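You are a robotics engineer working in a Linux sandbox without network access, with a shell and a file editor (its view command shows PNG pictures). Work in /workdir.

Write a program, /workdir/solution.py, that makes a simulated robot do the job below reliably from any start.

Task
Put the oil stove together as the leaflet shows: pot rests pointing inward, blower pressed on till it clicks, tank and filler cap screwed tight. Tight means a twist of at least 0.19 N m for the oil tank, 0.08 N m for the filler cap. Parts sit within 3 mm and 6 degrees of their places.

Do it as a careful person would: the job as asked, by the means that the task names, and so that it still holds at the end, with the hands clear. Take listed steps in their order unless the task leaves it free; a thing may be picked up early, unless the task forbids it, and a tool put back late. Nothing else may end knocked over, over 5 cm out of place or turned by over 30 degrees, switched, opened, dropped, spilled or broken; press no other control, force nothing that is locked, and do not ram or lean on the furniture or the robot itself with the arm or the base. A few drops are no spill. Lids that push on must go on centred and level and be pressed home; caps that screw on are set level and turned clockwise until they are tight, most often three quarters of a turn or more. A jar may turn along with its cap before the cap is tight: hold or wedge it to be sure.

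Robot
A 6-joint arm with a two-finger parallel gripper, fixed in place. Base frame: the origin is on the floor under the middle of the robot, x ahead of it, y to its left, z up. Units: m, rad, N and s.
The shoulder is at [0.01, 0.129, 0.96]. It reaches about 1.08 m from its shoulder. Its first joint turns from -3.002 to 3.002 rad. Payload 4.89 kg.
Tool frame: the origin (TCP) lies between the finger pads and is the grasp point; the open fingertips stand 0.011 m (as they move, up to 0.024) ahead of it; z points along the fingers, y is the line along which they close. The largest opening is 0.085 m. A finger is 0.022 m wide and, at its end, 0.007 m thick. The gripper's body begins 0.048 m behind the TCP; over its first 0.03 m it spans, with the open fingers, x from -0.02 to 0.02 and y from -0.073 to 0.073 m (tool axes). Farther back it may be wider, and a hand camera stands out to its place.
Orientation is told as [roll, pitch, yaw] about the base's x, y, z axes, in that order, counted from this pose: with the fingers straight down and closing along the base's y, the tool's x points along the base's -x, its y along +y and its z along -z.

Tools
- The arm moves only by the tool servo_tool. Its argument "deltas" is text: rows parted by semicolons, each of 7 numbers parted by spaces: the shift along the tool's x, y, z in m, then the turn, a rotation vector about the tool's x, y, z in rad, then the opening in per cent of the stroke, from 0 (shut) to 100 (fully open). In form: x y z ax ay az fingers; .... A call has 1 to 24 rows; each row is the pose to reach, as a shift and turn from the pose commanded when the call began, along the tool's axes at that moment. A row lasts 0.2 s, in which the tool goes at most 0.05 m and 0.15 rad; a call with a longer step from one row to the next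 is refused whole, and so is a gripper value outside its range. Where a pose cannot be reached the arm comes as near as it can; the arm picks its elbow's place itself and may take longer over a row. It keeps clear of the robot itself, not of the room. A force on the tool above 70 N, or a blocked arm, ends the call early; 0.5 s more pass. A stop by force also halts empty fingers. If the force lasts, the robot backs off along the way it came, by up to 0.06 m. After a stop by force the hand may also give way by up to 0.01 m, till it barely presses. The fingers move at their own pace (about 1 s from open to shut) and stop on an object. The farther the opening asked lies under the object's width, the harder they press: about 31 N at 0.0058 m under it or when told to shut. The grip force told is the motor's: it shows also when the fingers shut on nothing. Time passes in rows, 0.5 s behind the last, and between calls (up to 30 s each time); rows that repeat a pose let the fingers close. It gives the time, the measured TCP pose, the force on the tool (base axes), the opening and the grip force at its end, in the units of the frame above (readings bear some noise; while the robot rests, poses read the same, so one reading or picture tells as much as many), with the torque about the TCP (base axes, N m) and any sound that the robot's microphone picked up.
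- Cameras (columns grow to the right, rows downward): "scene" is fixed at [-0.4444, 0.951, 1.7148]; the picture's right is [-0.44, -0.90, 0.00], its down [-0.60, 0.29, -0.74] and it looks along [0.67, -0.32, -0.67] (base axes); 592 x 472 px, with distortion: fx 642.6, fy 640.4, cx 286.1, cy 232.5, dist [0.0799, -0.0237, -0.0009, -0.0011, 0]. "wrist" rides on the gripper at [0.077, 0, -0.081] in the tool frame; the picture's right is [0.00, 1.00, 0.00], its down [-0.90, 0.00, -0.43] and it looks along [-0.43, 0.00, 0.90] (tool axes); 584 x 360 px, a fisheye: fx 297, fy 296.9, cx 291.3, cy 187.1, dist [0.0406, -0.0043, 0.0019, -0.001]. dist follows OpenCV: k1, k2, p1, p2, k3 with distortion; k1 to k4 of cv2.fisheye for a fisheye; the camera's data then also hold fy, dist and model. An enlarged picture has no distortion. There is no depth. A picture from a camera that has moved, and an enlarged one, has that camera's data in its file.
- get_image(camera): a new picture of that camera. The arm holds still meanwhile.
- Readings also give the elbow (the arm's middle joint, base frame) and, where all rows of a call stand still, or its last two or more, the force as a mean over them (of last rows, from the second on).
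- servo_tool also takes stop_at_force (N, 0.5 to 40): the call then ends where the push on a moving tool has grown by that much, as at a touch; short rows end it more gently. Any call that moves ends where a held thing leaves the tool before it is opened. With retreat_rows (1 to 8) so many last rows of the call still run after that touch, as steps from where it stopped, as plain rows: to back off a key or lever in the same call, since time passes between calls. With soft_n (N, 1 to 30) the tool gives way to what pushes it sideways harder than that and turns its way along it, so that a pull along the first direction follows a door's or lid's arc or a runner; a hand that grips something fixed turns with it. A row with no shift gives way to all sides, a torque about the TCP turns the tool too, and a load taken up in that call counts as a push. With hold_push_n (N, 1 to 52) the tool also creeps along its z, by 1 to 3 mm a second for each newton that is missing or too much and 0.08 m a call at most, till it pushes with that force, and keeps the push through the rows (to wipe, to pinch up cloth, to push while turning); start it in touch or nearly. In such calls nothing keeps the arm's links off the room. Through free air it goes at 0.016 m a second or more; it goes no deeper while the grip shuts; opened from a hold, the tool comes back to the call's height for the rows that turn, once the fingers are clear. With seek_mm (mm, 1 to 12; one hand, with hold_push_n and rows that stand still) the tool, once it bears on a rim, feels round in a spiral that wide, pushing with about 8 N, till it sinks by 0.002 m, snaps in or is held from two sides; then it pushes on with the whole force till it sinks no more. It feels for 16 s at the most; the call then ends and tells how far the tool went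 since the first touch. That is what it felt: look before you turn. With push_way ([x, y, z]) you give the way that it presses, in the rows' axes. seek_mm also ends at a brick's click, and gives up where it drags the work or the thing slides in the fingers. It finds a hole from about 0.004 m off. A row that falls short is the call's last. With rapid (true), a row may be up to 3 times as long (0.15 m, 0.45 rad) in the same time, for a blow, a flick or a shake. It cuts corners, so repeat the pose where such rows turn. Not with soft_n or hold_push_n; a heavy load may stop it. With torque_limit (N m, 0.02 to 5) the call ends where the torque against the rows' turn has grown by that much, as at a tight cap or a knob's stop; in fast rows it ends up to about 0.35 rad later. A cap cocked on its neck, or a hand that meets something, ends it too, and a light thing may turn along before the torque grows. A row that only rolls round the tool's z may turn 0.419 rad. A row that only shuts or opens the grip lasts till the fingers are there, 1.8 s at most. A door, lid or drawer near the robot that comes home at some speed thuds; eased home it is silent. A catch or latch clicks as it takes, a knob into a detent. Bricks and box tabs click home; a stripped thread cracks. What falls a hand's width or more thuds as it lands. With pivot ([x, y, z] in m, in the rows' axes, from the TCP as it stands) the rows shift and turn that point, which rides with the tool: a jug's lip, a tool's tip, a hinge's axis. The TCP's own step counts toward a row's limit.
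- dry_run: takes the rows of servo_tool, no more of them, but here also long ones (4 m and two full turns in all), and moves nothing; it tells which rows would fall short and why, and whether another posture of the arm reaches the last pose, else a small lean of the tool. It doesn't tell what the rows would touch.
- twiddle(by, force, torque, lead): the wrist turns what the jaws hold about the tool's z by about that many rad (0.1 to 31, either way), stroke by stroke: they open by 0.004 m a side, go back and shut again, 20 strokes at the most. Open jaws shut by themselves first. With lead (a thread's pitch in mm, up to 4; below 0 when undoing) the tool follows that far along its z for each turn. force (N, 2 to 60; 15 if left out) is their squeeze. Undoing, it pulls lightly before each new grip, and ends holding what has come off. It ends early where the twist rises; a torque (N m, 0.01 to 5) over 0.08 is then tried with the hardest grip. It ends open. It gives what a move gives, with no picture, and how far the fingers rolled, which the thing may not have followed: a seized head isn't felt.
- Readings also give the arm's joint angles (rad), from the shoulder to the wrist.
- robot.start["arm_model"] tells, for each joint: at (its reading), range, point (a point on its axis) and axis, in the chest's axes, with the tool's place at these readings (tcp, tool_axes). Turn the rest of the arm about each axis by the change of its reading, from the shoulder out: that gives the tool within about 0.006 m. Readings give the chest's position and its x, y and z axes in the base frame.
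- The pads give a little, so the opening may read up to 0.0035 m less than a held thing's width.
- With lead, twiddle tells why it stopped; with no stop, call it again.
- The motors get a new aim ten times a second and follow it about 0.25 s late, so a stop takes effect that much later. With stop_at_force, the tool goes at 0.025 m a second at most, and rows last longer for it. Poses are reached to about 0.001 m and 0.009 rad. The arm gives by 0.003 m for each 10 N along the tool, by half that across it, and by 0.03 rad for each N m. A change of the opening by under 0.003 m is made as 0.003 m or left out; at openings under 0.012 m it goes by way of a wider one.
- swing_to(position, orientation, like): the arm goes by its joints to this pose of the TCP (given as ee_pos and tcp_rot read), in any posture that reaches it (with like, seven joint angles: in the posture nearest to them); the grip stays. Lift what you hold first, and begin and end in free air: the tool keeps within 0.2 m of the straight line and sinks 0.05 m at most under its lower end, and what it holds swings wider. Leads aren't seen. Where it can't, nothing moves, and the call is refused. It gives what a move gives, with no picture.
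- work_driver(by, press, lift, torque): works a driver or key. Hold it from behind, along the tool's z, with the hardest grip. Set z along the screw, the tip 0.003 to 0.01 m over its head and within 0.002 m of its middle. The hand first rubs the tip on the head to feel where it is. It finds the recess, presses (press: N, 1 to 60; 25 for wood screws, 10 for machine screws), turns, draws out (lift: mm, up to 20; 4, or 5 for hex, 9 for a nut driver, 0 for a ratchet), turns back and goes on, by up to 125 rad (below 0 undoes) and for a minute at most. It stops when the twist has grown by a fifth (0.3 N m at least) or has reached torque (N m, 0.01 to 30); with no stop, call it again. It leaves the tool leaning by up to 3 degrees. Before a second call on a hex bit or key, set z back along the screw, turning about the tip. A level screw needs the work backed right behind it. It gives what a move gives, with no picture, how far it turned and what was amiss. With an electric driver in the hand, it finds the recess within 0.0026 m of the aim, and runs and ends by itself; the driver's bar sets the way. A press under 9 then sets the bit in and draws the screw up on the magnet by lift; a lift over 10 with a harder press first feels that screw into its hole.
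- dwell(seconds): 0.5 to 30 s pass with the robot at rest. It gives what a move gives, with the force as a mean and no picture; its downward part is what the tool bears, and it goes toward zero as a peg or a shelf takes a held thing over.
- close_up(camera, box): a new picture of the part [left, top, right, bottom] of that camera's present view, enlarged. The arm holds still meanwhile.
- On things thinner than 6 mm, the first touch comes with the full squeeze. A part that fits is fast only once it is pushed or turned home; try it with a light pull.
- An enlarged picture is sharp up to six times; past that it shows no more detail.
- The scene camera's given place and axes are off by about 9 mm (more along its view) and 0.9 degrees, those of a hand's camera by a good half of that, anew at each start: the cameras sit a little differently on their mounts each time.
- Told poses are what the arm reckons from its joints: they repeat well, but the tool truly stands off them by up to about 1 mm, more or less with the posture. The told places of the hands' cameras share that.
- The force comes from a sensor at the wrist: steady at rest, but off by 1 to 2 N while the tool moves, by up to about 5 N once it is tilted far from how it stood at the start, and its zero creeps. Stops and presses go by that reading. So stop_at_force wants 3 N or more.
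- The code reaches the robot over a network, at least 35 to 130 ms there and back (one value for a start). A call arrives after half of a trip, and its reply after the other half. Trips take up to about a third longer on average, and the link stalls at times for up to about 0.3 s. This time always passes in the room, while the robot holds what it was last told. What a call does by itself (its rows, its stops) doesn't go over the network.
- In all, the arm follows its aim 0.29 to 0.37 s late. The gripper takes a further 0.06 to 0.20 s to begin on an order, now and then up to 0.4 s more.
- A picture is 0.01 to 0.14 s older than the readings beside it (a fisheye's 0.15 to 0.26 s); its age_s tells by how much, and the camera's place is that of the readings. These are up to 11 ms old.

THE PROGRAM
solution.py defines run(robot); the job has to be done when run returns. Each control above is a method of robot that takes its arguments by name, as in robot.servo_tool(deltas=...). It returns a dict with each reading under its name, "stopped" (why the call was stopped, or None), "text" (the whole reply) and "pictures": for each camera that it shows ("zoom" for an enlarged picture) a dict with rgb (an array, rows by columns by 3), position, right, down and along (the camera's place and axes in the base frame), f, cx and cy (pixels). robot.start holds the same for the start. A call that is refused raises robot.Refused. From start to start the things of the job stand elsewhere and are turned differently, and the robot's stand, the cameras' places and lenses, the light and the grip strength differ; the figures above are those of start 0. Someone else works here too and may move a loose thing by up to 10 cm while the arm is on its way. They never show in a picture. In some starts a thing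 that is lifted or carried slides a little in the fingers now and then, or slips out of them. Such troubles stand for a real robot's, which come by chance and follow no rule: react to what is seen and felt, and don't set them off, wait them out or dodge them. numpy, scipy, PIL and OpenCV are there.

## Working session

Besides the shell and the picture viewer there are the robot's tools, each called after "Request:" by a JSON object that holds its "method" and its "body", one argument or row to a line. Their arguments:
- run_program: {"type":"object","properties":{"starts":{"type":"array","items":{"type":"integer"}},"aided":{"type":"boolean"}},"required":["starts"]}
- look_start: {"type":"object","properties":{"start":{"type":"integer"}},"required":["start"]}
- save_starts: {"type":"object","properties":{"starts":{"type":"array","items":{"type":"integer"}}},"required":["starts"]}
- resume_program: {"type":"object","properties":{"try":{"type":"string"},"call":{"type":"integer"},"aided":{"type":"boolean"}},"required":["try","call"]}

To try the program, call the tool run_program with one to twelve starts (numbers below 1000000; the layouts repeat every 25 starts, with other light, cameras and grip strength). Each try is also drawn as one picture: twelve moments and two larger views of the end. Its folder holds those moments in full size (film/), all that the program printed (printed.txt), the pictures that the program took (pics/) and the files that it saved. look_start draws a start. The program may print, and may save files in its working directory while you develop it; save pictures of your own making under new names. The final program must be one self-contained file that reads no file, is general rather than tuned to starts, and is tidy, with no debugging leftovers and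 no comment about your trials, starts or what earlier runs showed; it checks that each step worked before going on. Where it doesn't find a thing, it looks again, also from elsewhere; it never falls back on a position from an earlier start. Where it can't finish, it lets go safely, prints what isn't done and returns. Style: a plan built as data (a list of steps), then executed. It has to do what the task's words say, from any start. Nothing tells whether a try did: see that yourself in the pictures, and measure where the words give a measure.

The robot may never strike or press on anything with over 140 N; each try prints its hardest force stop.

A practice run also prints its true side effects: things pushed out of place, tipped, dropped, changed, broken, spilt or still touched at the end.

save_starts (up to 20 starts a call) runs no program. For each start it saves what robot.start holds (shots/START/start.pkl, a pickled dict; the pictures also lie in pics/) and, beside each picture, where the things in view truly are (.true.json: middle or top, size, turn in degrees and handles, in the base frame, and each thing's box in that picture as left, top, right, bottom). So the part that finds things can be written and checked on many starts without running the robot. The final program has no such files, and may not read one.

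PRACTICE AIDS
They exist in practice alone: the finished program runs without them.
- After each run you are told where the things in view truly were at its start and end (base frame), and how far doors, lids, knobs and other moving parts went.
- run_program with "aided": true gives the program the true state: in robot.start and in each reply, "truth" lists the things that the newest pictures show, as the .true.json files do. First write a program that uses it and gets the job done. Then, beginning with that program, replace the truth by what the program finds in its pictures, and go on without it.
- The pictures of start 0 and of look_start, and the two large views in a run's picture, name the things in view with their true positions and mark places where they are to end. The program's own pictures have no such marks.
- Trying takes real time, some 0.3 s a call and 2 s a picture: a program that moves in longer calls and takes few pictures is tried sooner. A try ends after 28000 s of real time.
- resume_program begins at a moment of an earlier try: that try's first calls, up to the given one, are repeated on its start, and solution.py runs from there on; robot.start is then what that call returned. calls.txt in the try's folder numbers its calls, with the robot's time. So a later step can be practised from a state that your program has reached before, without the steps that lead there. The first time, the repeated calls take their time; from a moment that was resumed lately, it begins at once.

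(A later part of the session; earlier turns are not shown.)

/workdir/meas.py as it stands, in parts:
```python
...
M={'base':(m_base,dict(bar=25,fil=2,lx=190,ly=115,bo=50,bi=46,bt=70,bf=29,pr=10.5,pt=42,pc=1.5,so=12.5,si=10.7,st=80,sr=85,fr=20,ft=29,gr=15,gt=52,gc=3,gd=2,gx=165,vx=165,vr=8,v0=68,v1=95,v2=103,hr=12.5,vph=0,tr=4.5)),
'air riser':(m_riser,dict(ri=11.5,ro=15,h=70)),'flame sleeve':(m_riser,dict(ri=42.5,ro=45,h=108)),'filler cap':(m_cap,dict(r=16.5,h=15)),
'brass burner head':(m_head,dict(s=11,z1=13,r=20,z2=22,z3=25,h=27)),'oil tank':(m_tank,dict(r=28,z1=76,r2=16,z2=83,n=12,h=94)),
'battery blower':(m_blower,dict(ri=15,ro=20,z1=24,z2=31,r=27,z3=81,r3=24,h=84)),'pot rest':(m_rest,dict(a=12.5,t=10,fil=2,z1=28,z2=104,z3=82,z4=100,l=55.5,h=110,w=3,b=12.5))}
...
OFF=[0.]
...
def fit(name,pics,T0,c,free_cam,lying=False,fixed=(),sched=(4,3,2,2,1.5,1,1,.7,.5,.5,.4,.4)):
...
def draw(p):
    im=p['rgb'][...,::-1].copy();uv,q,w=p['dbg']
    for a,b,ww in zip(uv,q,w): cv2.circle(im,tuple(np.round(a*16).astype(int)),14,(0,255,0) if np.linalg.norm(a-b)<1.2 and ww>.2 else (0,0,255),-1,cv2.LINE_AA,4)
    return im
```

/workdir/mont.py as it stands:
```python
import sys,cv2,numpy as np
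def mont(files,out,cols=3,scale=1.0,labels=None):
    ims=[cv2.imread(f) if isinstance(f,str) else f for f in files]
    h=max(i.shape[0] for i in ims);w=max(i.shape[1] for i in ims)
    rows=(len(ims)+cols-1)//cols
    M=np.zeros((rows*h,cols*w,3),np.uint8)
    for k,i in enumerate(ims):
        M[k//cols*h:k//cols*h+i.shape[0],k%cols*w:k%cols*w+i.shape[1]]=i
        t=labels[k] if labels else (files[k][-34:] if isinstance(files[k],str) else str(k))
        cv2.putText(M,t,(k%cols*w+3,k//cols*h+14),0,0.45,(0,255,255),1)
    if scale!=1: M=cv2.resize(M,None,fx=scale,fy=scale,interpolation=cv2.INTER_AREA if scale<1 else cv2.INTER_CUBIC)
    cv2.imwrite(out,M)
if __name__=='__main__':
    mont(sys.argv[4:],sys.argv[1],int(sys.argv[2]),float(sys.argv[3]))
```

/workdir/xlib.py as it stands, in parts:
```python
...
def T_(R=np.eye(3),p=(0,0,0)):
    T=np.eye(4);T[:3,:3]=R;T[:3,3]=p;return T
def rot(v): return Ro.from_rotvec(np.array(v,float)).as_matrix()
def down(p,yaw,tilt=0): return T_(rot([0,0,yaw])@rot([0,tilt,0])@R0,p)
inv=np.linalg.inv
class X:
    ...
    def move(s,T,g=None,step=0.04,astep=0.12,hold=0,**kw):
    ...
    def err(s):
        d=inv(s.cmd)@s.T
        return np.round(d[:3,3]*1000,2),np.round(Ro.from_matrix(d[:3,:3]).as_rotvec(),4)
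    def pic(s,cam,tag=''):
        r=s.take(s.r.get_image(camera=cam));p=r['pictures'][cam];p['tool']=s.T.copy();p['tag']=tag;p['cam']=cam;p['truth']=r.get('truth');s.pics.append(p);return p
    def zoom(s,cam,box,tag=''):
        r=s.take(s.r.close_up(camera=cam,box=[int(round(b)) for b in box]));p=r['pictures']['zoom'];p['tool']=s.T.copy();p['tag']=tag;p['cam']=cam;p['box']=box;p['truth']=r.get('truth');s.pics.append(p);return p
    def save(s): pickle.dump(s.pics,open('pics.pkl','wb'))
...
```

View /workdir/v/a.png

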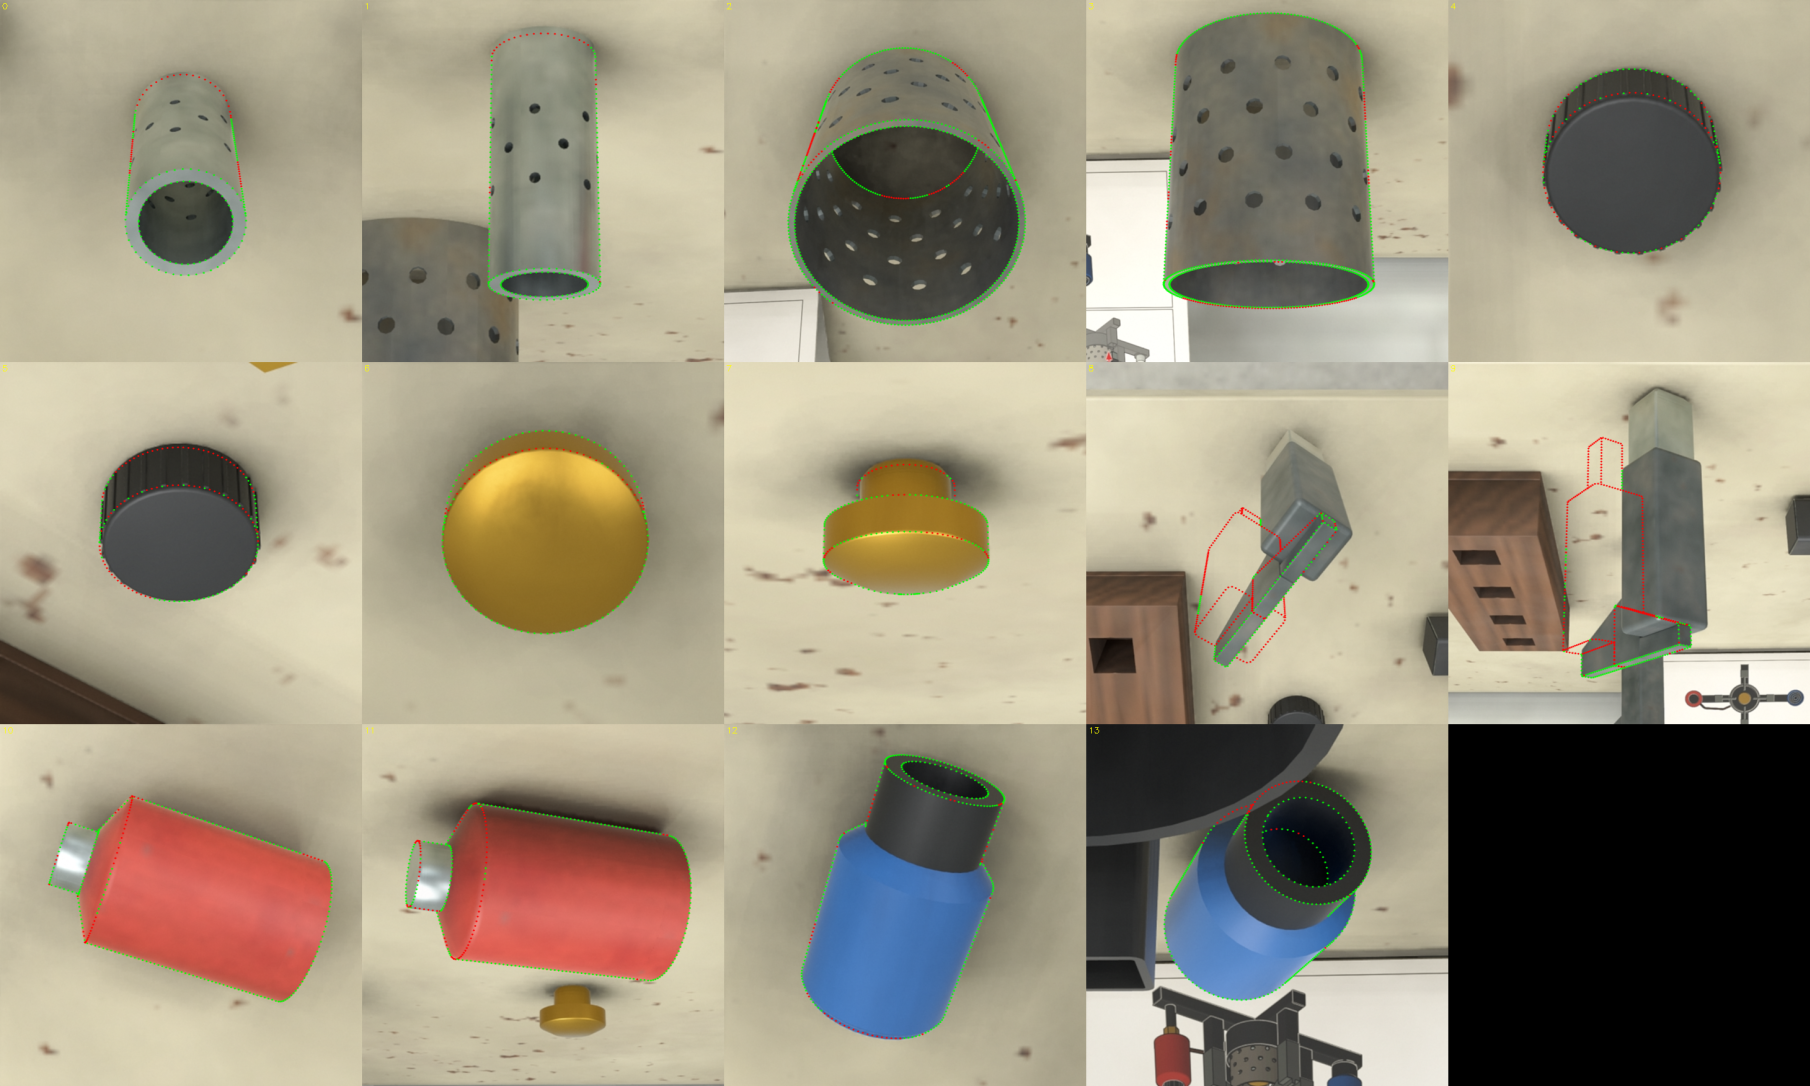

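```bash
cd /workdir; export OMP_NUM_THREADS=1; cat > m3.py <<'E'
from meas import *
import sys
P=pickle.load(open('meas.pkl','rb'))
T,c,d=pickle.load(open('base_fit.pkl','rb'))
B=[p for p in P if p['tag'] in('base','spigot','valve')]
OFF[0]=-.5
M['base'][1].update(d);M['base'][1].update(vx=165,gx=165,vph=-30,bar=25,lx=190,ly=115,bo=50,bt=70,sr=84,st=85,bi=45.5,gt=50,v0=68,v1=93,v2=101)
if sys.argv[1]=='a':
  for i in (1,5,9,13,17,21,25,29):
    T1,_=fit('base',[B[i]],T,c,False,True,fixed=M['base'][1].keys(),sched=(1.5,1,1,.7,.5,.5,.4,.4,.3))
  for i in (0,4,8,12,16,20,24,28):
    T1,_=fit('base',[B[i]],T,c,False,True,fixed=M['base'][1].keys(),sched=(1.5,1,1,.7,.5,.5,.4,.4,.3))
else:
  ps=[p for p in P if p['tag']=='pot rest']
  T0=T_(rot([0,0,np.radians(146+180)]),(529,-380,739.3))@T_(p=(-21.5,0,0))
  fit('pot rest',ps,T0,c,False,False,fixed=('fil',),sched=(4,3,3,3,2,2,1.5,1,1,.7,.5,.5,.4,.4))
  mont([draw(p) for p in ps],'v/a.png',4,0.8)
E
rm -f v/a.png; python3 m3.py a > o1.txt & python3 m3.py b > o2.txt; wait; grep pos o1.txt | sed 's/cam.*med/med/'; echo; cat o2.txt
```

```text
base pos [614.9  -99.19 740.84] axis [0.0009 0.0017 1.    ] yaw -89.63 med 0.123
base pos [614.69 -98.89 740.75] axis [0.0002 0.0011 1.    ] yaw -89.61 med 0.154
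base pos [614.54 -99.04 740.42] axis [-0.0007  0.0003  1.    ] yaw -89.57 med 0.177
base pos [615.1  -99.6  740.54] axis [ 0.0029 -0.0003  1.    ] yaw -89.57 med 0.135
base pos [614.62 -99.87 740.44] axis [ 0.0043 -0.0009  1.    ] yaw -89.66 med 0.136
base pos [615.12 -99.12 740.67] axis [ 0.0014 -0.0002  1.    ] yaw -89.52 med 0.168
base pos [615.31 -98.73 740.98] axis [ 0.0006 -0.001   1.    ] yaw -89.60 med 0.138
base pos [615.56 -98.4  741.07] axis [-0.0007 -0.0016  1.    ] yaw -89.58 med 0.192
base pos [615.18 -99.17 740.36] axis [0.0003 0.0013 1.    ] yaw -89.61 med 0.256
base pos [614.67 -98.52 740.46] axis [ 0.0015 -0.0003  1.    ] yaw -89.57 med 0.316
base pos [614.27 -98.78 740.05] axis [ 0.0019 -0.0014  1.    ] yaw -89.56 med 0.329
base pos [615.45 -99.7  740.41] axis [ 0.0018 -0.0007  1.    ] yaw -89.58 med 0.335
base pos [614.76 -99.98 740.02] axis [ 0.0042 -0.0019  1.    ] yaw -89.58 med 0.303
base pos [615.43 -99.03 739.97] axis [-0.0004  0.0011  1.    ] yaw -89.49 med 0.326
base pos [615.26 -98.65 740.53] axis [ 0.006  -0.0013  1.    ] yaw -89.67 med 0.332
base pos [615.69 -98.25 740.86] axis [ 0.0017 -0.0024  1.    ] yaw -89.48 med 0.393

pot rest pos [ 511.32 -366.45  739.3 ] axis [-0.  0.  1.] yaw -34.26 cam [-1.81  2.78  2.88 -0.5   1.46  0.04] med 0.083
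   {'a': 12.3, 't': 9.69, 'fil': 2.0, 'z1': 31.03, 'z2': 101.35, 'z3': 75.74, 'z4': 97.57, 'l': 55.76, 'h': 109.21, 'w': 2.86, 'b': 12.28}
```

View /workdir/v/a.png

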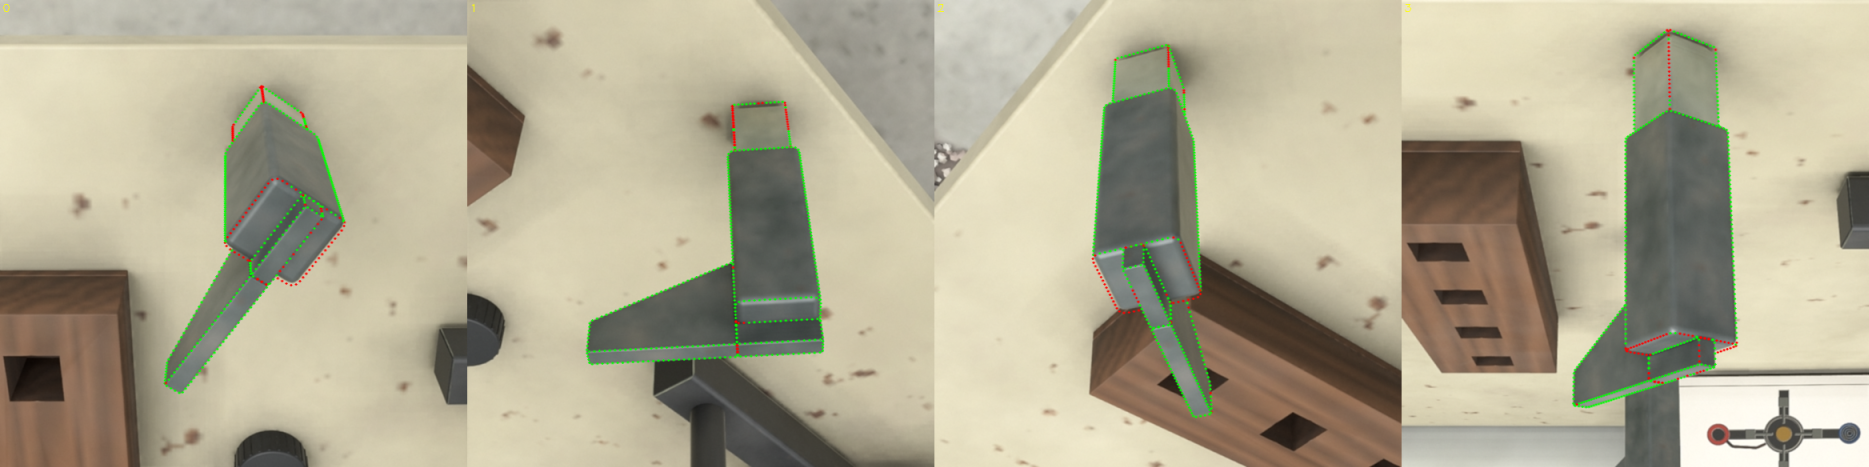

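```bash
cd /workdir; export OMP_NUM_THREADS=1; cat > m4.py <<'E'
from meas import *
import meas,sys
P=pickle.load(open('meas.pkl','rb'))
T,c,d=pickle.load(open('base_fit.pkl','rb'))
B=[p for p in P if p['tag'] in('base','spigot','valve')]
OFF[0]=-.5
g=float(sys.argv[1])
for p in P: p['L']=cv2.GaussianBlur(((p['rgb'].astype(np.float32)/128)**g*6/g),(0,0),0.7)
M['base'][1].update(d);M['base'][1].update(vx=165,gx=165,vph=-30,bar=25,lx=190,ly=115,bo=50,bt=70,sr=84,st=85,bi=45.5,gt=50,v0=68,v1=93,v2=101,so=12.5,si=10.3)
T,c=fit('base',B,T,c,True,fixed=('fil','vx','vph'),sched=(1,1,.7,.5,.5,.4,.4,.3))
print(np.array([p['dv'] for p in B[::4]]).round(2).tolist())
if g==1:
 for name,pos,yaw,off in (('air riser',(646,150),0,0),('flame sleeve',(834,97),0,0),('filler cap',(680,-362),0,0),('brass burner head',(854,292),0,0),('pot rest',(529,-380),146+180,21.5),('oil tank',(628,271),-109,47),('battery blower',(799,-60),-17,42)):
    ps=[p for p in P if p['tag']==name]
    if name=='filler cap': ps=ps[:3]
    ly=name in('oil tank','battery blower')
    R=rot([0,0,np.radians(yaw)])
    T0=T_(R,(*pos,739.5))@(T_(p=(-off,0,27.5))@Y90 if ly else T_(p=(-off,0,0)))
    fit(name,ps,T0,c,False,True,fixed=('fil','h'),sched=(4,3,3,3,2,2,1.5,1,1,.7,.5,.5,.4,.4))
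E
python3 m4.py 1 > o1.txt & (python3 m4.py 1.6 > o2.txt; python3 m4.py 2.2 >> o2.txt); wait; cat o1.txt; echo; cat o2.txt
```

```text
base pos [614.66 -99.26 741.21] axis [ 0. -0.  1.] yaw -89.34 cam [-3.01  2.52  2.01 -0.56  2.09 -0.62] med 0.176
   {'bar': 24.76, 'fil': 2.0, 'lx': 190.03, 'ly': 114.95, 'bo': 49.92, 'bi': 45.58, 'bt': 70.06, 'bf': 30.24, 'pr': 9.29, 'pt': 50.13, 'pc': -0.03, 'so': 12.12, 'si': 10.31, 'st': 85.07, 'sr': 83.95, 'fr': 18.91, 'ft': 29.09, 'gr': 14.05, 'gt': 50.04, 'gc': 3.7, 'gd': 1.99, 'gx': 164.95, 'vx': 165.0, 'vr': 7.82, 'v0': 67.88, 'v1': 92.94, 'v2': 100.98, 'hr': 11.99, 'vph': -30.0, 'tr': 3.91}
[[0.18, 0.12, -0.13], [0.16, 0.08, -0.17], [-0.11, 0.11, 0.07], [0.03, 0.09, 0.24], [0.08, 0.08, 0.09], [-0.32, 0.11, -0.02], [0.18, -0.39, -0.04], [-0.19, -0.19, -0.04]]
air riser pos [644.92 150.95 739.09] axis [0.0019 0.0007 1.    ] yaw -0.13 cam [-3.01  2.52  2.01 -0.56  2.09 -0.62] med 0.032
   {'ri': 11.73, 'ro': 14.98, 'h': 70.0}
flame sleeve pos [832.89  97.15 738.96] axis [0.0013 0.0007 1.    ] yaw 0.52 cam [-3.01  2.52  2.01 -0.56  2.09 -0.62] med 0.055
   {'ri': 42.33, 'ro': 44.69, 'h': 108.0}
filler cap pos [ 679.61 -361.67  738.31] axis [0.0228 0.0001 0.9997] yaw 0.51 cam [-3.01  2.52  2.01 -0.56  2.09 -0.62] med 0.096
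   {'r': 16.95, 'h': 15.0}
brass burner head pos [853.32 292.11 738.6 ] axis [0.0113 0.0033 0.9999] yaw -0.02 cam [-3.01  2.52  2.01 -0.56  2.09 -0.62] med 0.066
   {'s': 10.54, 'z1': 13.67, 'r': 19.89, 'z2': 22.9, 'z3': 26.3, 'h': 27.0}
pot rest pos [ 511.07 -366.8   738.83] axis [-0.001   0.0005  1.    ] yaw -34.01 cam [-3.01  2.52  2.01 -0.56  2.09 -0.62] med 0.081
   {'a': 12.34, 't': 9.72, 'fil': 2.0, 'z1': 31.55, 'z2': 102.13, 'z3': 76.43, 'z4': 98.28, 'l': 55.93, 'h': 110.0, 'w': 2.87, 'b': 12.27}
oil tank pos [642.79 315.1  766.65] axis [-0.3295 -0.9441 -0.0038] yaw 41.76 cam [-3.01  2.52  2.01 -0.56  2.09 -0.62] med 0.057
   {'r': 27.98, 'z1': 75.44, 'r2': 12.84, 'z2': 83.05, 'n': 11.75, 'h': 94.0}
battery blower pos [758.37 -47.42 765.57] axis [ 0.9582 -0.286  -0.0048] yaw 110.95 cam [-3.01  2.52  2.01 -0.56  2.09 -0.62] med 0.031
   {'ri': 14.55, 'ro': 20.01, 'z1': 22.92, 'z2': 30.05, 'r': 27.0, 'z3': 81.46, 'r3': 25.54, 'h': 84.0}

base pos [614.66 -99.27 741.12] axis [ 0. -0.  1.] yaw -89.35 cam [-3.02  2.48  2.05 -0.57  2.09 -0.58] med 0.156
   {'bar': 24.85, 'fil': 2.0, 'lx': 190.04, 'ly': 115.0, 'bo': 49.92, 'bi': 45.62, 'bt': 70.14, 'bf': 30.13, 'pr': 9.22, 'pt': 50.16, 'pc': -0.04, 'so': 12.17, 'si': 10.38, 'st': 85.16, 'sr': 83.95, 'fr': 18.92, 'ft': 29.21, 'gr': 14.04, 'gt': 50.15, 'gc': 3.82, 'gd': 1.99, 'gx': 164.94, 'vx': 165.0, 'vr': 7.9, 'v0': 67.95, 'v1': 93.01, 'v2': 101.04, 'hr': 12.02, 'vph': -30.0, 'tr': 3.9}
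[[0.17, 0.12, -0.13], [0.14, 0.07, -0.17], [-0.11, 0.11, 0.07], [0.03, 0.09, 0.25], [0.07, 0.07, 0.08], [-0.31, 0.12, -0.02], [0.19, -0.4, -0.05], [-0.19, -0.2, -0.03]]
base pos [614.66 -99.28 740.99] axis [ 0. -0.  1.] yaw -89.36 cam [-3.04  2.48  2.06 -0.56  2.1  -0.54] med 0.147
   {'bar': 24.94, 'fil': 2.0, 'lx': 190.08, 'ly': 115.04, 'bo': 49.93, 'bi': 45.67, 'bt': 70.27, 'bf': 29.86, 'pr': 9.16, 'pt': 50.24, 'pc': -0.05, 'so': 12.21, 'si': 10.43, 'st': 85.3, 'sr': 83.96, 'fr': 18.95, 'ft': 29.41, 'gr': 14.04, 'gt': 50.3, 'gc': 3.78, 'gd': 2.0, 'gx': 164.95, 'vx': 165.0, 'vr': 7.95, 'v0': 68.09, 'v1': 93.14, 'v2': 101.15, 'hr': 12.04, 'vph': -30.0, 'tr': 3.88}
[[0.16, 0.13, -0.13], [0.13, 0.06, -0.16], [-0.11, 0.12, 0.07], [0.01, 0.1, 0.28], [0.08, 0.07, 0.05], [-0.29, 0.12, -0.03], [0.21, -0.4, -0.06], [-0.19, -0.2, -0.02]]
```

```bash
cd /workdir
cat xlib.py > solution.py; cat >> solution.py <<'E'
def project(p,P):
    d=np.atleast_2d(P)-p['position'];x=d@p['right'];y=d@p['down'];z=d@p['along']
    return np.c_[p['f']*x/z+p['cx'],p['f']*y/z+p['cy']]
def run(robot):
    x=X(robot)
    sc=robot.start['pictures']['scene']
    p=np.array([0.62,0.05,1.0])
    v=p+[0,0,0.1]-sc['position'];v/=np.linalg.norm(v)
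    z=np.array([0,0,-1.]);z-=v*(z@v);z/=np.linalg.norm(z)
    for R in (np.c_[v,np.cross(z,v),z],np.c_[np.cross(-v,z),-v,z]):
        x.move(down(p,0));x.move(T_(R,p),hold=3)
        print(x.err(),x.last['joint angles'])
        for g in (100,50,0):
            x.move(x.cmd,g)
            uv=project(sc,p-z*0.04)[0]
            x.zoom('scene',[uv[0]-85,uv[1]-70,uv[0]+85,uv[1]+70],'g%d'%g)
        x.pic('scene')
    x.move(down([0.55,-0.1,1.15],0),100,hold=3);x.zoom('wrist',[100,40,484,360],'leaflet')
    x.move(down([0.55,-0.1,1.15],0,-0.4),100,hold=3);x.zoom('wrist',[100,40,484,360],'leaflet')
    x.move(down([0.6,0.2,1.15],-0.7,-0.3),100,hold=3);x.zoom('wrist',[100,40,484,360],'leaflet')
    x.move(down([0.6,-0.4,1.15],0.7,-0.3),100,hold=3);x.zoom('wrist',[100,40,484,360],'leaflet')
    x.save()
E
```

```text
(no output)
```

Request:
{"method": "run_program", "body": {
  "starts": [5],
  "aided": true
}}

```text
start 5: the program ran to its end; ended at 41 s after 26 calls; force stops 0; side effects: none; picture: runs/007_start5/film.png
truly, at the start (base frame, m): stove base middle [0.615, -0.1, 0.791], turned -90.0 degrees; air riser middle [0.646, 0.15, 0.775], turned -110.0 degrees; brass burner head middle [0.854, 0.292, 0.753], turned -76.0 degrees; flame sleeve middle [0.834, 0.097, 0.794], turned 23.0 degrees; pot rest middle [0.841, -0.38, 0.795], turned 143.0 degrees; pot rest middle [0.529, -0.38, 0.795], turned 146.0 degrees; pot rest middle [0.787, -0.184, 0.795], turned 1.0 degrees; pot rest middle [0.801, -0.576, 0.795], turned -55.0 degrees; battery blower middle [0.799, -0.06, 0.767], turned -17.0 degrees; oil tank middle [0.628, 0.271, 0.768], turned -109.0 degrees; filler cap middle [0.68, -0.362, 0.747], turned -10.0 degrees; pot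 rest block middle [0.697, -0.46, 0.758], turned 0.0 degrees
truly, at the end (base frame, m): stove base middle [0.615, -0.1, 0.791], turned -90.0 degrees; air riser middle [0.646, 0.15, 0.775], turned -110.0 degrees; brass burner head middle [0.854, 0.292, 0.753], turned -76.0 degrees; flame sleeve middle [0.834, 0.097, 0.794], turned 23.0 degrees; pot rest middle [0.841, -0.38, 0.795], turned 143.0 degrees; pot rest middle [0.529, -0.38, 0.795], turned 146.0 degrees; pot rest middle [0.787, -0.184, 0.795], turned 1.0 degrees; pot rest middle [0.801, -0.576, 0.795], turned -55.0 degrees; battery blower middle [0.799, -0.06, 0.767], turned -17.0 degrees; oil tank middle [0.628, 0.271, 0.768], turned -109.0 degrees; filler cap middle [0.68, -0.362, 0.747], turned -10.0 degrees; pot rest block middle [0.697, -0.46, 0.758], turned 0.0 degrees
(array([-0.34,  0.5 ,  0.09]), array([-0.0031,  0.0003, -0.0002])) [-0.3, 0.367, 0.0, 1.482, 1.396, 1.237, -2.541]
(array([0.03, 0.58, 0.01]), array([-0.0027, -0.0033,  0.0015])) [-0.302, 0.365, 0.0, 1.484, 1.398, 1.23, -0.97]
```

```bash
cd /workdir; rm -f v/*.png; cp runs/007_start5/pics.pkl grip.pkl; python3 - <<'E'
import pickle,cv2,numpy as np
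from mont import mont
P=pickle.load(open('grip.pkl','rb'))
def project(p,P):
    d=np.atleast_2d(P)-p['position'];x=d@p['right'];y=d@p['down'];z=d@p['along']
    return np.c_[p['f']*x/z+p['cx'],p['f']*y/z+p['cy']]
out=[]
for i,ax in ((0,1),(1,1),(2,1),(4,0)):
    p=P[i];T=p['tool'];s=2.2
    a,z=np.meshgrid(np.arange(-110,110,1/s),np.arange(-170,50,1/s))
    L=np.zeros((a.size,3));L[:,ax]=a.ravel();L[:,2]=z.ravel()
    uv=project(p,L/1000@T[:3,:3].T+T[:3,3]).reshape(*a.shape,2).astype(np.float32)
    im=cv2.remap(((p['rgb'][...,::-1]/255.)**0.6*255).astype(np.uint8),uv[...,0],uv[...,1],cv2.INTER_LINEAR)
    g=im.copy()
    for k in range(-100,101,20): cv2.line(g,(int((k+110)*s),0),(int((k+110)*s),999),(0,0,255) if k==0 else (0,255,0));cv2.putText(im,str(k),(int((k+110)*s)-10,475),0,.35,(255,0,0))
    for k in range(-160,41,20): cv2.line(g,(0,int((k+170)*s)),(999,int((k+170)*s)),(0,0,255) if k==0 else (0,255,0));cv2.putText(im,str(k),(0,int((k+170)*s)),0,.35,(255,0,0))
    out.append(cv2.addWeighted(im,.7,g,.3,0))
out+= [cv2.resize(p['rgb'][...,::-1],(484,484)) for p in P[-4:]]
mont(out,'v/a.png',4)
E
```

```text
(no output)
```

View /workdir/v/a.png

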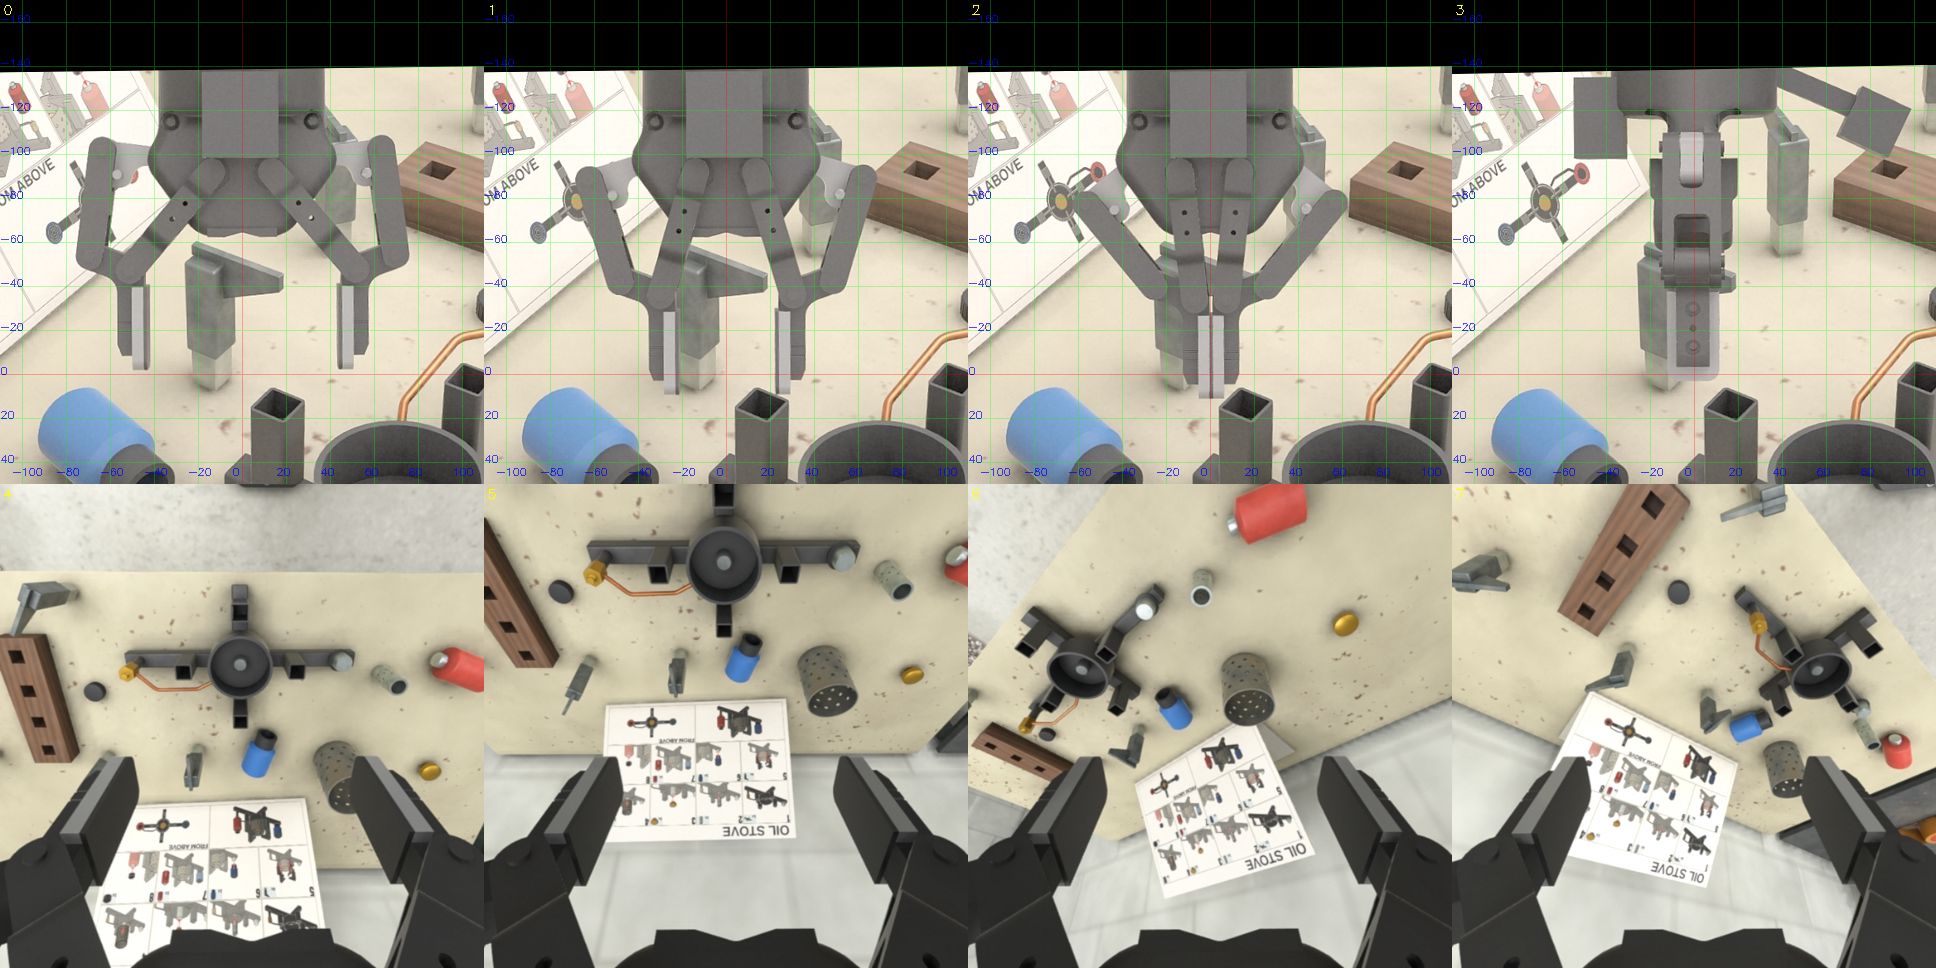

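```bash
cd /workdir; mkdir -p src; cat > src/10_geom.py <<'E'
"""Puts the oil stove together in the order of its leaflet.

The parts are found and measured by fitting their known shapes to the pictures of the hand's
camera.  Each step of PLAN brings one part upright into the hand, lines it up over its seat by
sight, seats it by feel, and looks at the result.  Poses are 4x4 matrices; units are m, rad, N.
"""
import itertools
from dataclasses import dataclass

import cv2
import numpy as np
from numpy.linalg import inv, norm
from scipy.ndimage import maximum_filter
from scipy.spatial import ConvexHull, cKDTree
from scipy.spatial.transform import Rotation

MM = 0.001
DEG = np.pi / 180


class Setback(Exception):
    """Something did not go as planned; the step can be taken up again."""


# ------------------------------------------------------------------------------------ geometry

def shift(x=0.0, y=0.0, z=0.0):
    pose = np.eye(4)
    pose[:3, 3] = x, y, z
    return pose


def turn(x=0.0, y=0.0, z=0.0):
    """The rotation with this rotation vector."""
    pose = np.eye(4)
    pose[:3, :3] = Rotation.from_rotvec([x, y, z]).as_matrix()
    return pose


def apply(pose, points):
    return points @ pose[:3, :3].T + pose[:3, 3]


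def rotation_vector(pose):
    return Rotation.from_matrix(pose[..., :3, :3]).as_rotvec()


def gap(first, second):
    """Distance and angle between two poses."""
    step = inv(first) @ second
    return norm(step[:3, 3]), norm(rotation_vector(step))


def line(start, end, step=0.04, angle_step=0.12):
    """Poses on the straight way from start (left out) to end."""
    distance, angle = gap(start, end)
    count = max(1, int(np.ceil(max(distance / step, angle / angle_step))))
    whole = inv(start) @ end
    return [start @ shift(*whole[:3, 3] * part) @ turn(*rotation_vector(whole) * part)
            for part in np.arange(1, count + 1) / count]


def lean(pose):
    """Angle between a pose's z axis and the vertical."""
    return np.arccos(np.clip(pose[2, 2], -1, 1))


def heading(pose):
    return np.arctan2(pose[1, 0], pose[0, 0])


FINGERS_DOWN = np.diag([-1.0, 1.0, -1.0, 1.0])

E
cat > src/40_arm.py <<'E'

# ----------------------------------------------------------------------------------------- arm

STROKE = 0.085
ROLL_LIMIT = 2.85


def fingertip(opening):
    """How far the fingertips stand ahead of the TCP."""
    return -0.033 + np.sqrt(0.057 ** 2 - (opening / 2 - 0.0057) ** 2)


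class Kinematics:
    """Closed-form kinematics of the arm in its elbow-up posture, for stacks of poses."""

    def __init__(self, start):
        model = start["arm_model"]
        joints = [0, 1, 3, 4, 5, 6]
        points = np.array(model["point"])[joints]
        self.origin = points[0] + start["chest position"]
        self.range = np.array(model["range"])[joints] + [0.08, -0.08]
        self.range[5] = -ROLL_LIMIT, ROLL_LIMIT
        across = np.array(model["axis"][1])
        offsets = np.diff(points, axis=0)
        aside = offsets @ across
        self.upper, self.fore = norm(offsets - np.outer(aside, across), axis=1)[1:3]
        self.forearm_aside, self.wrist_aside = aside[:3].sum(), aside[:4].sum()
        self.wrist = norm(offsets[4, :2])
        self.hand = norm(points[5] - model["tcp"]) + abs(offsets[4, 2])

    @staticmethod
    def wrist_axes(yaw, pitch, roll):
        return Rotation.from_euler("ZYX", np.c_[yaw, pitch, roll]).as_matrix()

    def solve(self, poses):
        """Joint angles for these poses, and which of the poses are within reach."""
        poses = np.reshape(poses, (-1, 4, 4))
        along = poses[:, :3, 2]
        centre = poses[:, :3, 3] - self.hand * along - self.origin
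        out = np.sqrt(np.maximum(norm(centre[:, :2], axis=1) ** 2 - self.wrist_aside ** 2, 1e-6))
        yaw = np.arctan2(centre[:, 1], centre[:, 0]) - np.arctan2(self.wrist_aside, out)
        ahead = along[:, 0] * np.cos(yaw) + along[:, 1] * np.sin(yaw)
        aside = along[:, 1] * np.cos(yaw) - along[:, 0] * np.sin(yaw)
        pitch, roll = np.arctan2(-ahead, -along[:, 2]), np.arcsin(np.clip(aside, -1, 1))
        x, z = out - self.wrist * np.cos(pitch), centre[:, 2] + self.wrist * np.sin(pitch)
        cosine = (x * x + z * z - self.upper ** 2 - self.fore ** 2) / (2 * self.upper * self.fore)
        elbow = np.arccos(np.clip(cosine, -1, 1))
        shoulder = np.arctan2(x, z) - np.arctan2(self.fore * np.sin(elbow),
                                                 self.upper + self.fore * np.cos(elbow))
        rest = self.wrist_axes(yaw, pitch, roll).transpose(0, 2, 1) @ (poses @ FINGERS_DOWN)[:, :3, :3]
        angles = np.c_[yaw, shoulder, elbow, shoulder + elbow - pitch, np.pi / 2 - roll,
                       -np.arctan2(rest[:, 1, 0], rest[:, 0, 0])]
        within = ((angles > self.range[:, 0]) & (angles < self.range[:, 1])).all(axis=1)
        return angles, within & (abs(roll) < 68 * DEG)

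    def links(self, angles):
        """Places of the elbow and the three wrist joints, and the poses of the tool."""
        yaw, shoulder, elbow, wrist, roll, spin = angles.T
        pitch, zero = shoulder + elbow - wrist, 0 * yaw
        first = np.c_[self.upper * np.sin(shoulder), zero + self.forearm_aside, self.upper * np.cos(shoulder)]
        second = first + self.fore * np.c_[np.sin(shoulder + elbow), zero, np.cos(shoulder + elbow)]
        third = second + [0, self.wrist_aside - self.forearm_aside, 0]
        fourth = third + self.wrist * np.c_[np.cos(pitch), zero, -np.sin(pitch)]
        places = np.stack([first, second, third, fourth], axis=1)
        places = places @ self.wrist_axes(yaw, zero, zero).transpose(0, 2, 1) + self.origin
        poses = np.tile(np.eye(4), (len(angles), 1, 1))
        poses[:, :3, :3] = (self.wrist_axes(yaw, pitch, np.pi / 2 - roll) @ self.wrist_axes(-spin, zero, zero)
                            @ FINGERS_DOWN[:3, :3])
        poses[:, :3, 3] = places[:, 3] + self.hand * poses[:, :3, 2]
        return places, poses

    def sweep(self, start, end):
        """Poses on the way from start to end along which all joints turn evenly."""
        first, last = self.solve([start, end])[0]
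        poses = self.links(np.linspace(first, last, 241))[1]
        steps = inv(poses[:-1]) @ poses[1:]
        effort = np.maximum(norm(steps[:, :3, 3], axis=1) / 0.04, norm(rotation_vector(steps), axis=1) / 0.12)
        effort = np.r_[0, np.cumsum(effort)]
        marks = np.linspace(0, effort[-1], int(effort[-1]) + 2)[1:-1]
        return [*poses[np.searchsorted(effort, marks)], end]


class Arm:
    """Moves the tool and keeps the newest readings."""

    def __init__(self, robot):
        self.robot = robot
        self.kinematics = Kinematics(robot.start)
        self.note(robot.start)
        self.grip = STROKE

    def note(self, reply):
        self.pose = shift(*reply["ee_pos"])
        self.pose[:3, :3] = Rotation.from_euler("xyz", reply["tcp_rot"]).as_matrix()
        self.pose = self.pose @ FINGERS_DOWN
        self.opening = reply["opening"]
        self.force = np.array(reply.get("mean force", reply["ft_force"]), float)
        self.torque = np.array(reply["wrist_torque"], float)
        self.text = reply["text"]
        return reply["stopped"]

    def follow(self, poses, **options):
        """Takes the tool through these poses; returns why it stopped early, or None."""
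        origin, percent = self.pose, float(np.clip(100 * self.grip / STROKE, 0, 100))
        for first in range(0, len(poses), 24):
            batch = poses[first:first + 24]
            steps = inv(origin) @ np.array(batch)
            rows = np.c_[steps[:, :3, 3], rotation_vector(steps), np.full(len(steps), percent)]
            deltas = "; ".join(" ".join(f"{value:.5f}" for value in row) for row in rows)
            stopped = self.note(self.robot.servo_tool(deltas=deltas, **options))
            if stopped:
                return stopped
            origin = batch[-1]
        return None

    def set_grip(self, opening):
        self.grip = opening
        self.follow([self.pose])

    def rest(self, seconds=0.5):
        self.note(self.robot.dwell(seconds=seconds))

E
cat > t.py <<'E'
exec(open('src/10_geom.py').read());exec(open('src/40_arm.py').read())
import pickle
np.set_printoptions(precision=4,suppress=True,linewidth=200)
class R: pass
for s in (0,7,19):
    r=R();r.start=pickle.load(open(f'shots/{s}/start.pkl','rb'));a=Arm(r);k=a.kinematics
    q,ok=k.solve(a.pose);print(q,ok,r.start['joint angles'],gap(k.links(q)[1][0],a.pose),k.upper,k.fore,k.wrist,k.hand,k.forearm_aside,k.wrist_aside)
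P=pickle.load(open('grip.pkl','rb'))
print(k.solve([P[0]['tool'],P[4]['tool']]), '[-0.3, 0.367, 0.0, 1.482, 1.396, 1.237, -2.541]')
def ray(p,u,v):
    u*=584/484;v*=584/484;d=p['along']+(u-p['cx'])/p['f']*p['right']+(v-p['cy'])/p['f']*p['down'];return p['position'],d/norm(d)
def tri(*rs):
    A=sum(np.eye(3)-np.outer(d,d) for o,d in rs);b=sum((np.eye(3)-np.outer(d,d))@o for o,d in rs);return np.linalg.solve(A,b)
L=P[-4:]
print(tri(ray(L[0],306,798-484),ray(L[1],786-484,698-484),ray(L[2],1259-968,724-484),ray(L[3],1736-1452,762-484)))
print(tri(ray(L[1],606-484,705-484),ray(L[3],1593-1452,690-484),ray(L[2],1135-968,781-484)))
print(tri(ray(L[1],796-484,838-484),ray(L[2],1314-968,854-484),ray(L[3],1707-1452,887-484)))
for s in range(25):
    st=pickle.load(open(f'shots/{s}/start.pkl','rb'));c=st['pictures']['scene'];p=c['position']+c['along']*(0.74-c['position'][2])/c['along'][2]
    import json
    d=json.load(open(f'/workdir/shots/{s}/pics/000_scene.true.json'))['things'];az=lambda p:np.degrees(np.arctan2(p[1],p[0]-.06));A=[az(t['centre'])-az(p) for t in d]
    print(s,'%.0f: %.0f..%.0f'%(az(p),min(A),max(A)),end=' | ')
E
python3 t.py
```

```text
[[ 0.3705 -0.1526  1.9215  1.7671  1.5701  0.3685]] [ True] [0.37, -0.154, 0.0, 1.923, 1.768, 1.569, 0.37] (np.float64(2.3551386880256624e-16), np.float64(9.961226270407625e-17)) 0.42498741990096167 0.3919978316261655 0.09983331107400979 0.24220017593233306 0.006995419999999989 0.1339837
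[[-2.0246  0.744   0.7577  1.5017  1.5708 -2.0246]] [ True] [-2.025, 0.744, 0.0, 0.757, 1.501, 1.571, -2.025] (np.float64(2.7755575615628914e-17), np.float64(0.0)) 0.4250043935994529 0.3920030739410183 0.09991236159755207 0.24210007037295936 0.006952200000000022 0.13397110000000004
[[-0.346   0.0065  1.8158  1.8216  1.5689 -0.348 ]] [ True] [-0.346, 0.007, 0.0, 1.815, 1.822, 1.571, -0.346] (np.float64(7.632783294297951e-17), np.float64(1.2194695230331488e-16)) 0.4250094287605382 0.39198923421542164 0.09995248871338824 0.2421000704225178 0.006946440000000042 0.13394809000000005
(array([[-0.301 ,  0.3662,  1.4818,  1.3965,  1.2362, -2.5414],
       [-0.3028,  0.365 ,  1.4841,  1.3983,  1.23  , -0.9702]]), array([ True,  True])) [-0.3, 0.367, 0.0, 1.482, 1.396, 1.237, -2.541]
[0.949  0.046  0.7343]
[ 0.9522 -0.3763  0.7383]
[1.0822 0.0498 1.0004]
0 45: -30..32 | 1 49: -28..25 | 2 46: -22..33 | 3 44: -34..33 | 4 46: -33..35 | 5 -8: -31..33 | 6 46: -33..28 | 7 -70: -23..37 | 8 51: -35..32 | 9 37: -38..44 | 10 -19: -42..30 | 11 46: -34..23 | 12 -27: -37..33 | 13 43: -23..32 | 14 47: -34..35 | 15 45: -37..32 | 16 43: -32..40 | 17 -35: -37..39 | 18 41: -27..37 | 19 42: -37..37 | 20 54: -40..40 | 21 49: -38..31 | 22 53: -37..27 | 23 38: -36..40 | 24 42: -38..31 | 
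```

```bash
cd /workdir
cat src/10_geom.py src/40_arm.py > solution.py; cat >> solution.py <<'E'
import pickle
def run(robot):
    arm=Arm(robot);k=arm.kinematics
    c=robot.start['pictures']['scene'];p=c['position']+c['along']*(0.74-c['position'][2])/c['along'][2]-k.origin
    mid=np.arctan2(p[1],p[0]);pics=[]
    st=[(mid+a*DEG,*((0.76,1.10,10*DEG) if i%2==0 else (0.58,1.11,0))) for i,a in enumerate(np.linspace(-36,36,9))]
    for az,r,z,t in st:
        T=shift(*k.origin[:2])@turn(z=az)@shift(r,0,z)@turn(y=-t)@FINGERS_DOWN
        s=arm.follow(k.sweep(arm.pose,T)+[T])
        if s: print(s)
        r=robot.close_up(camera='wrist',box=[110,0,474,250]);q=r['pictures']['zoom'];q['tool']=arm.pose;pics.append(q)
    pickle.dump(dict(pics=pics,start=robot.start),open('survey.pkl','wb'))
E
```

```text
(no output)
```

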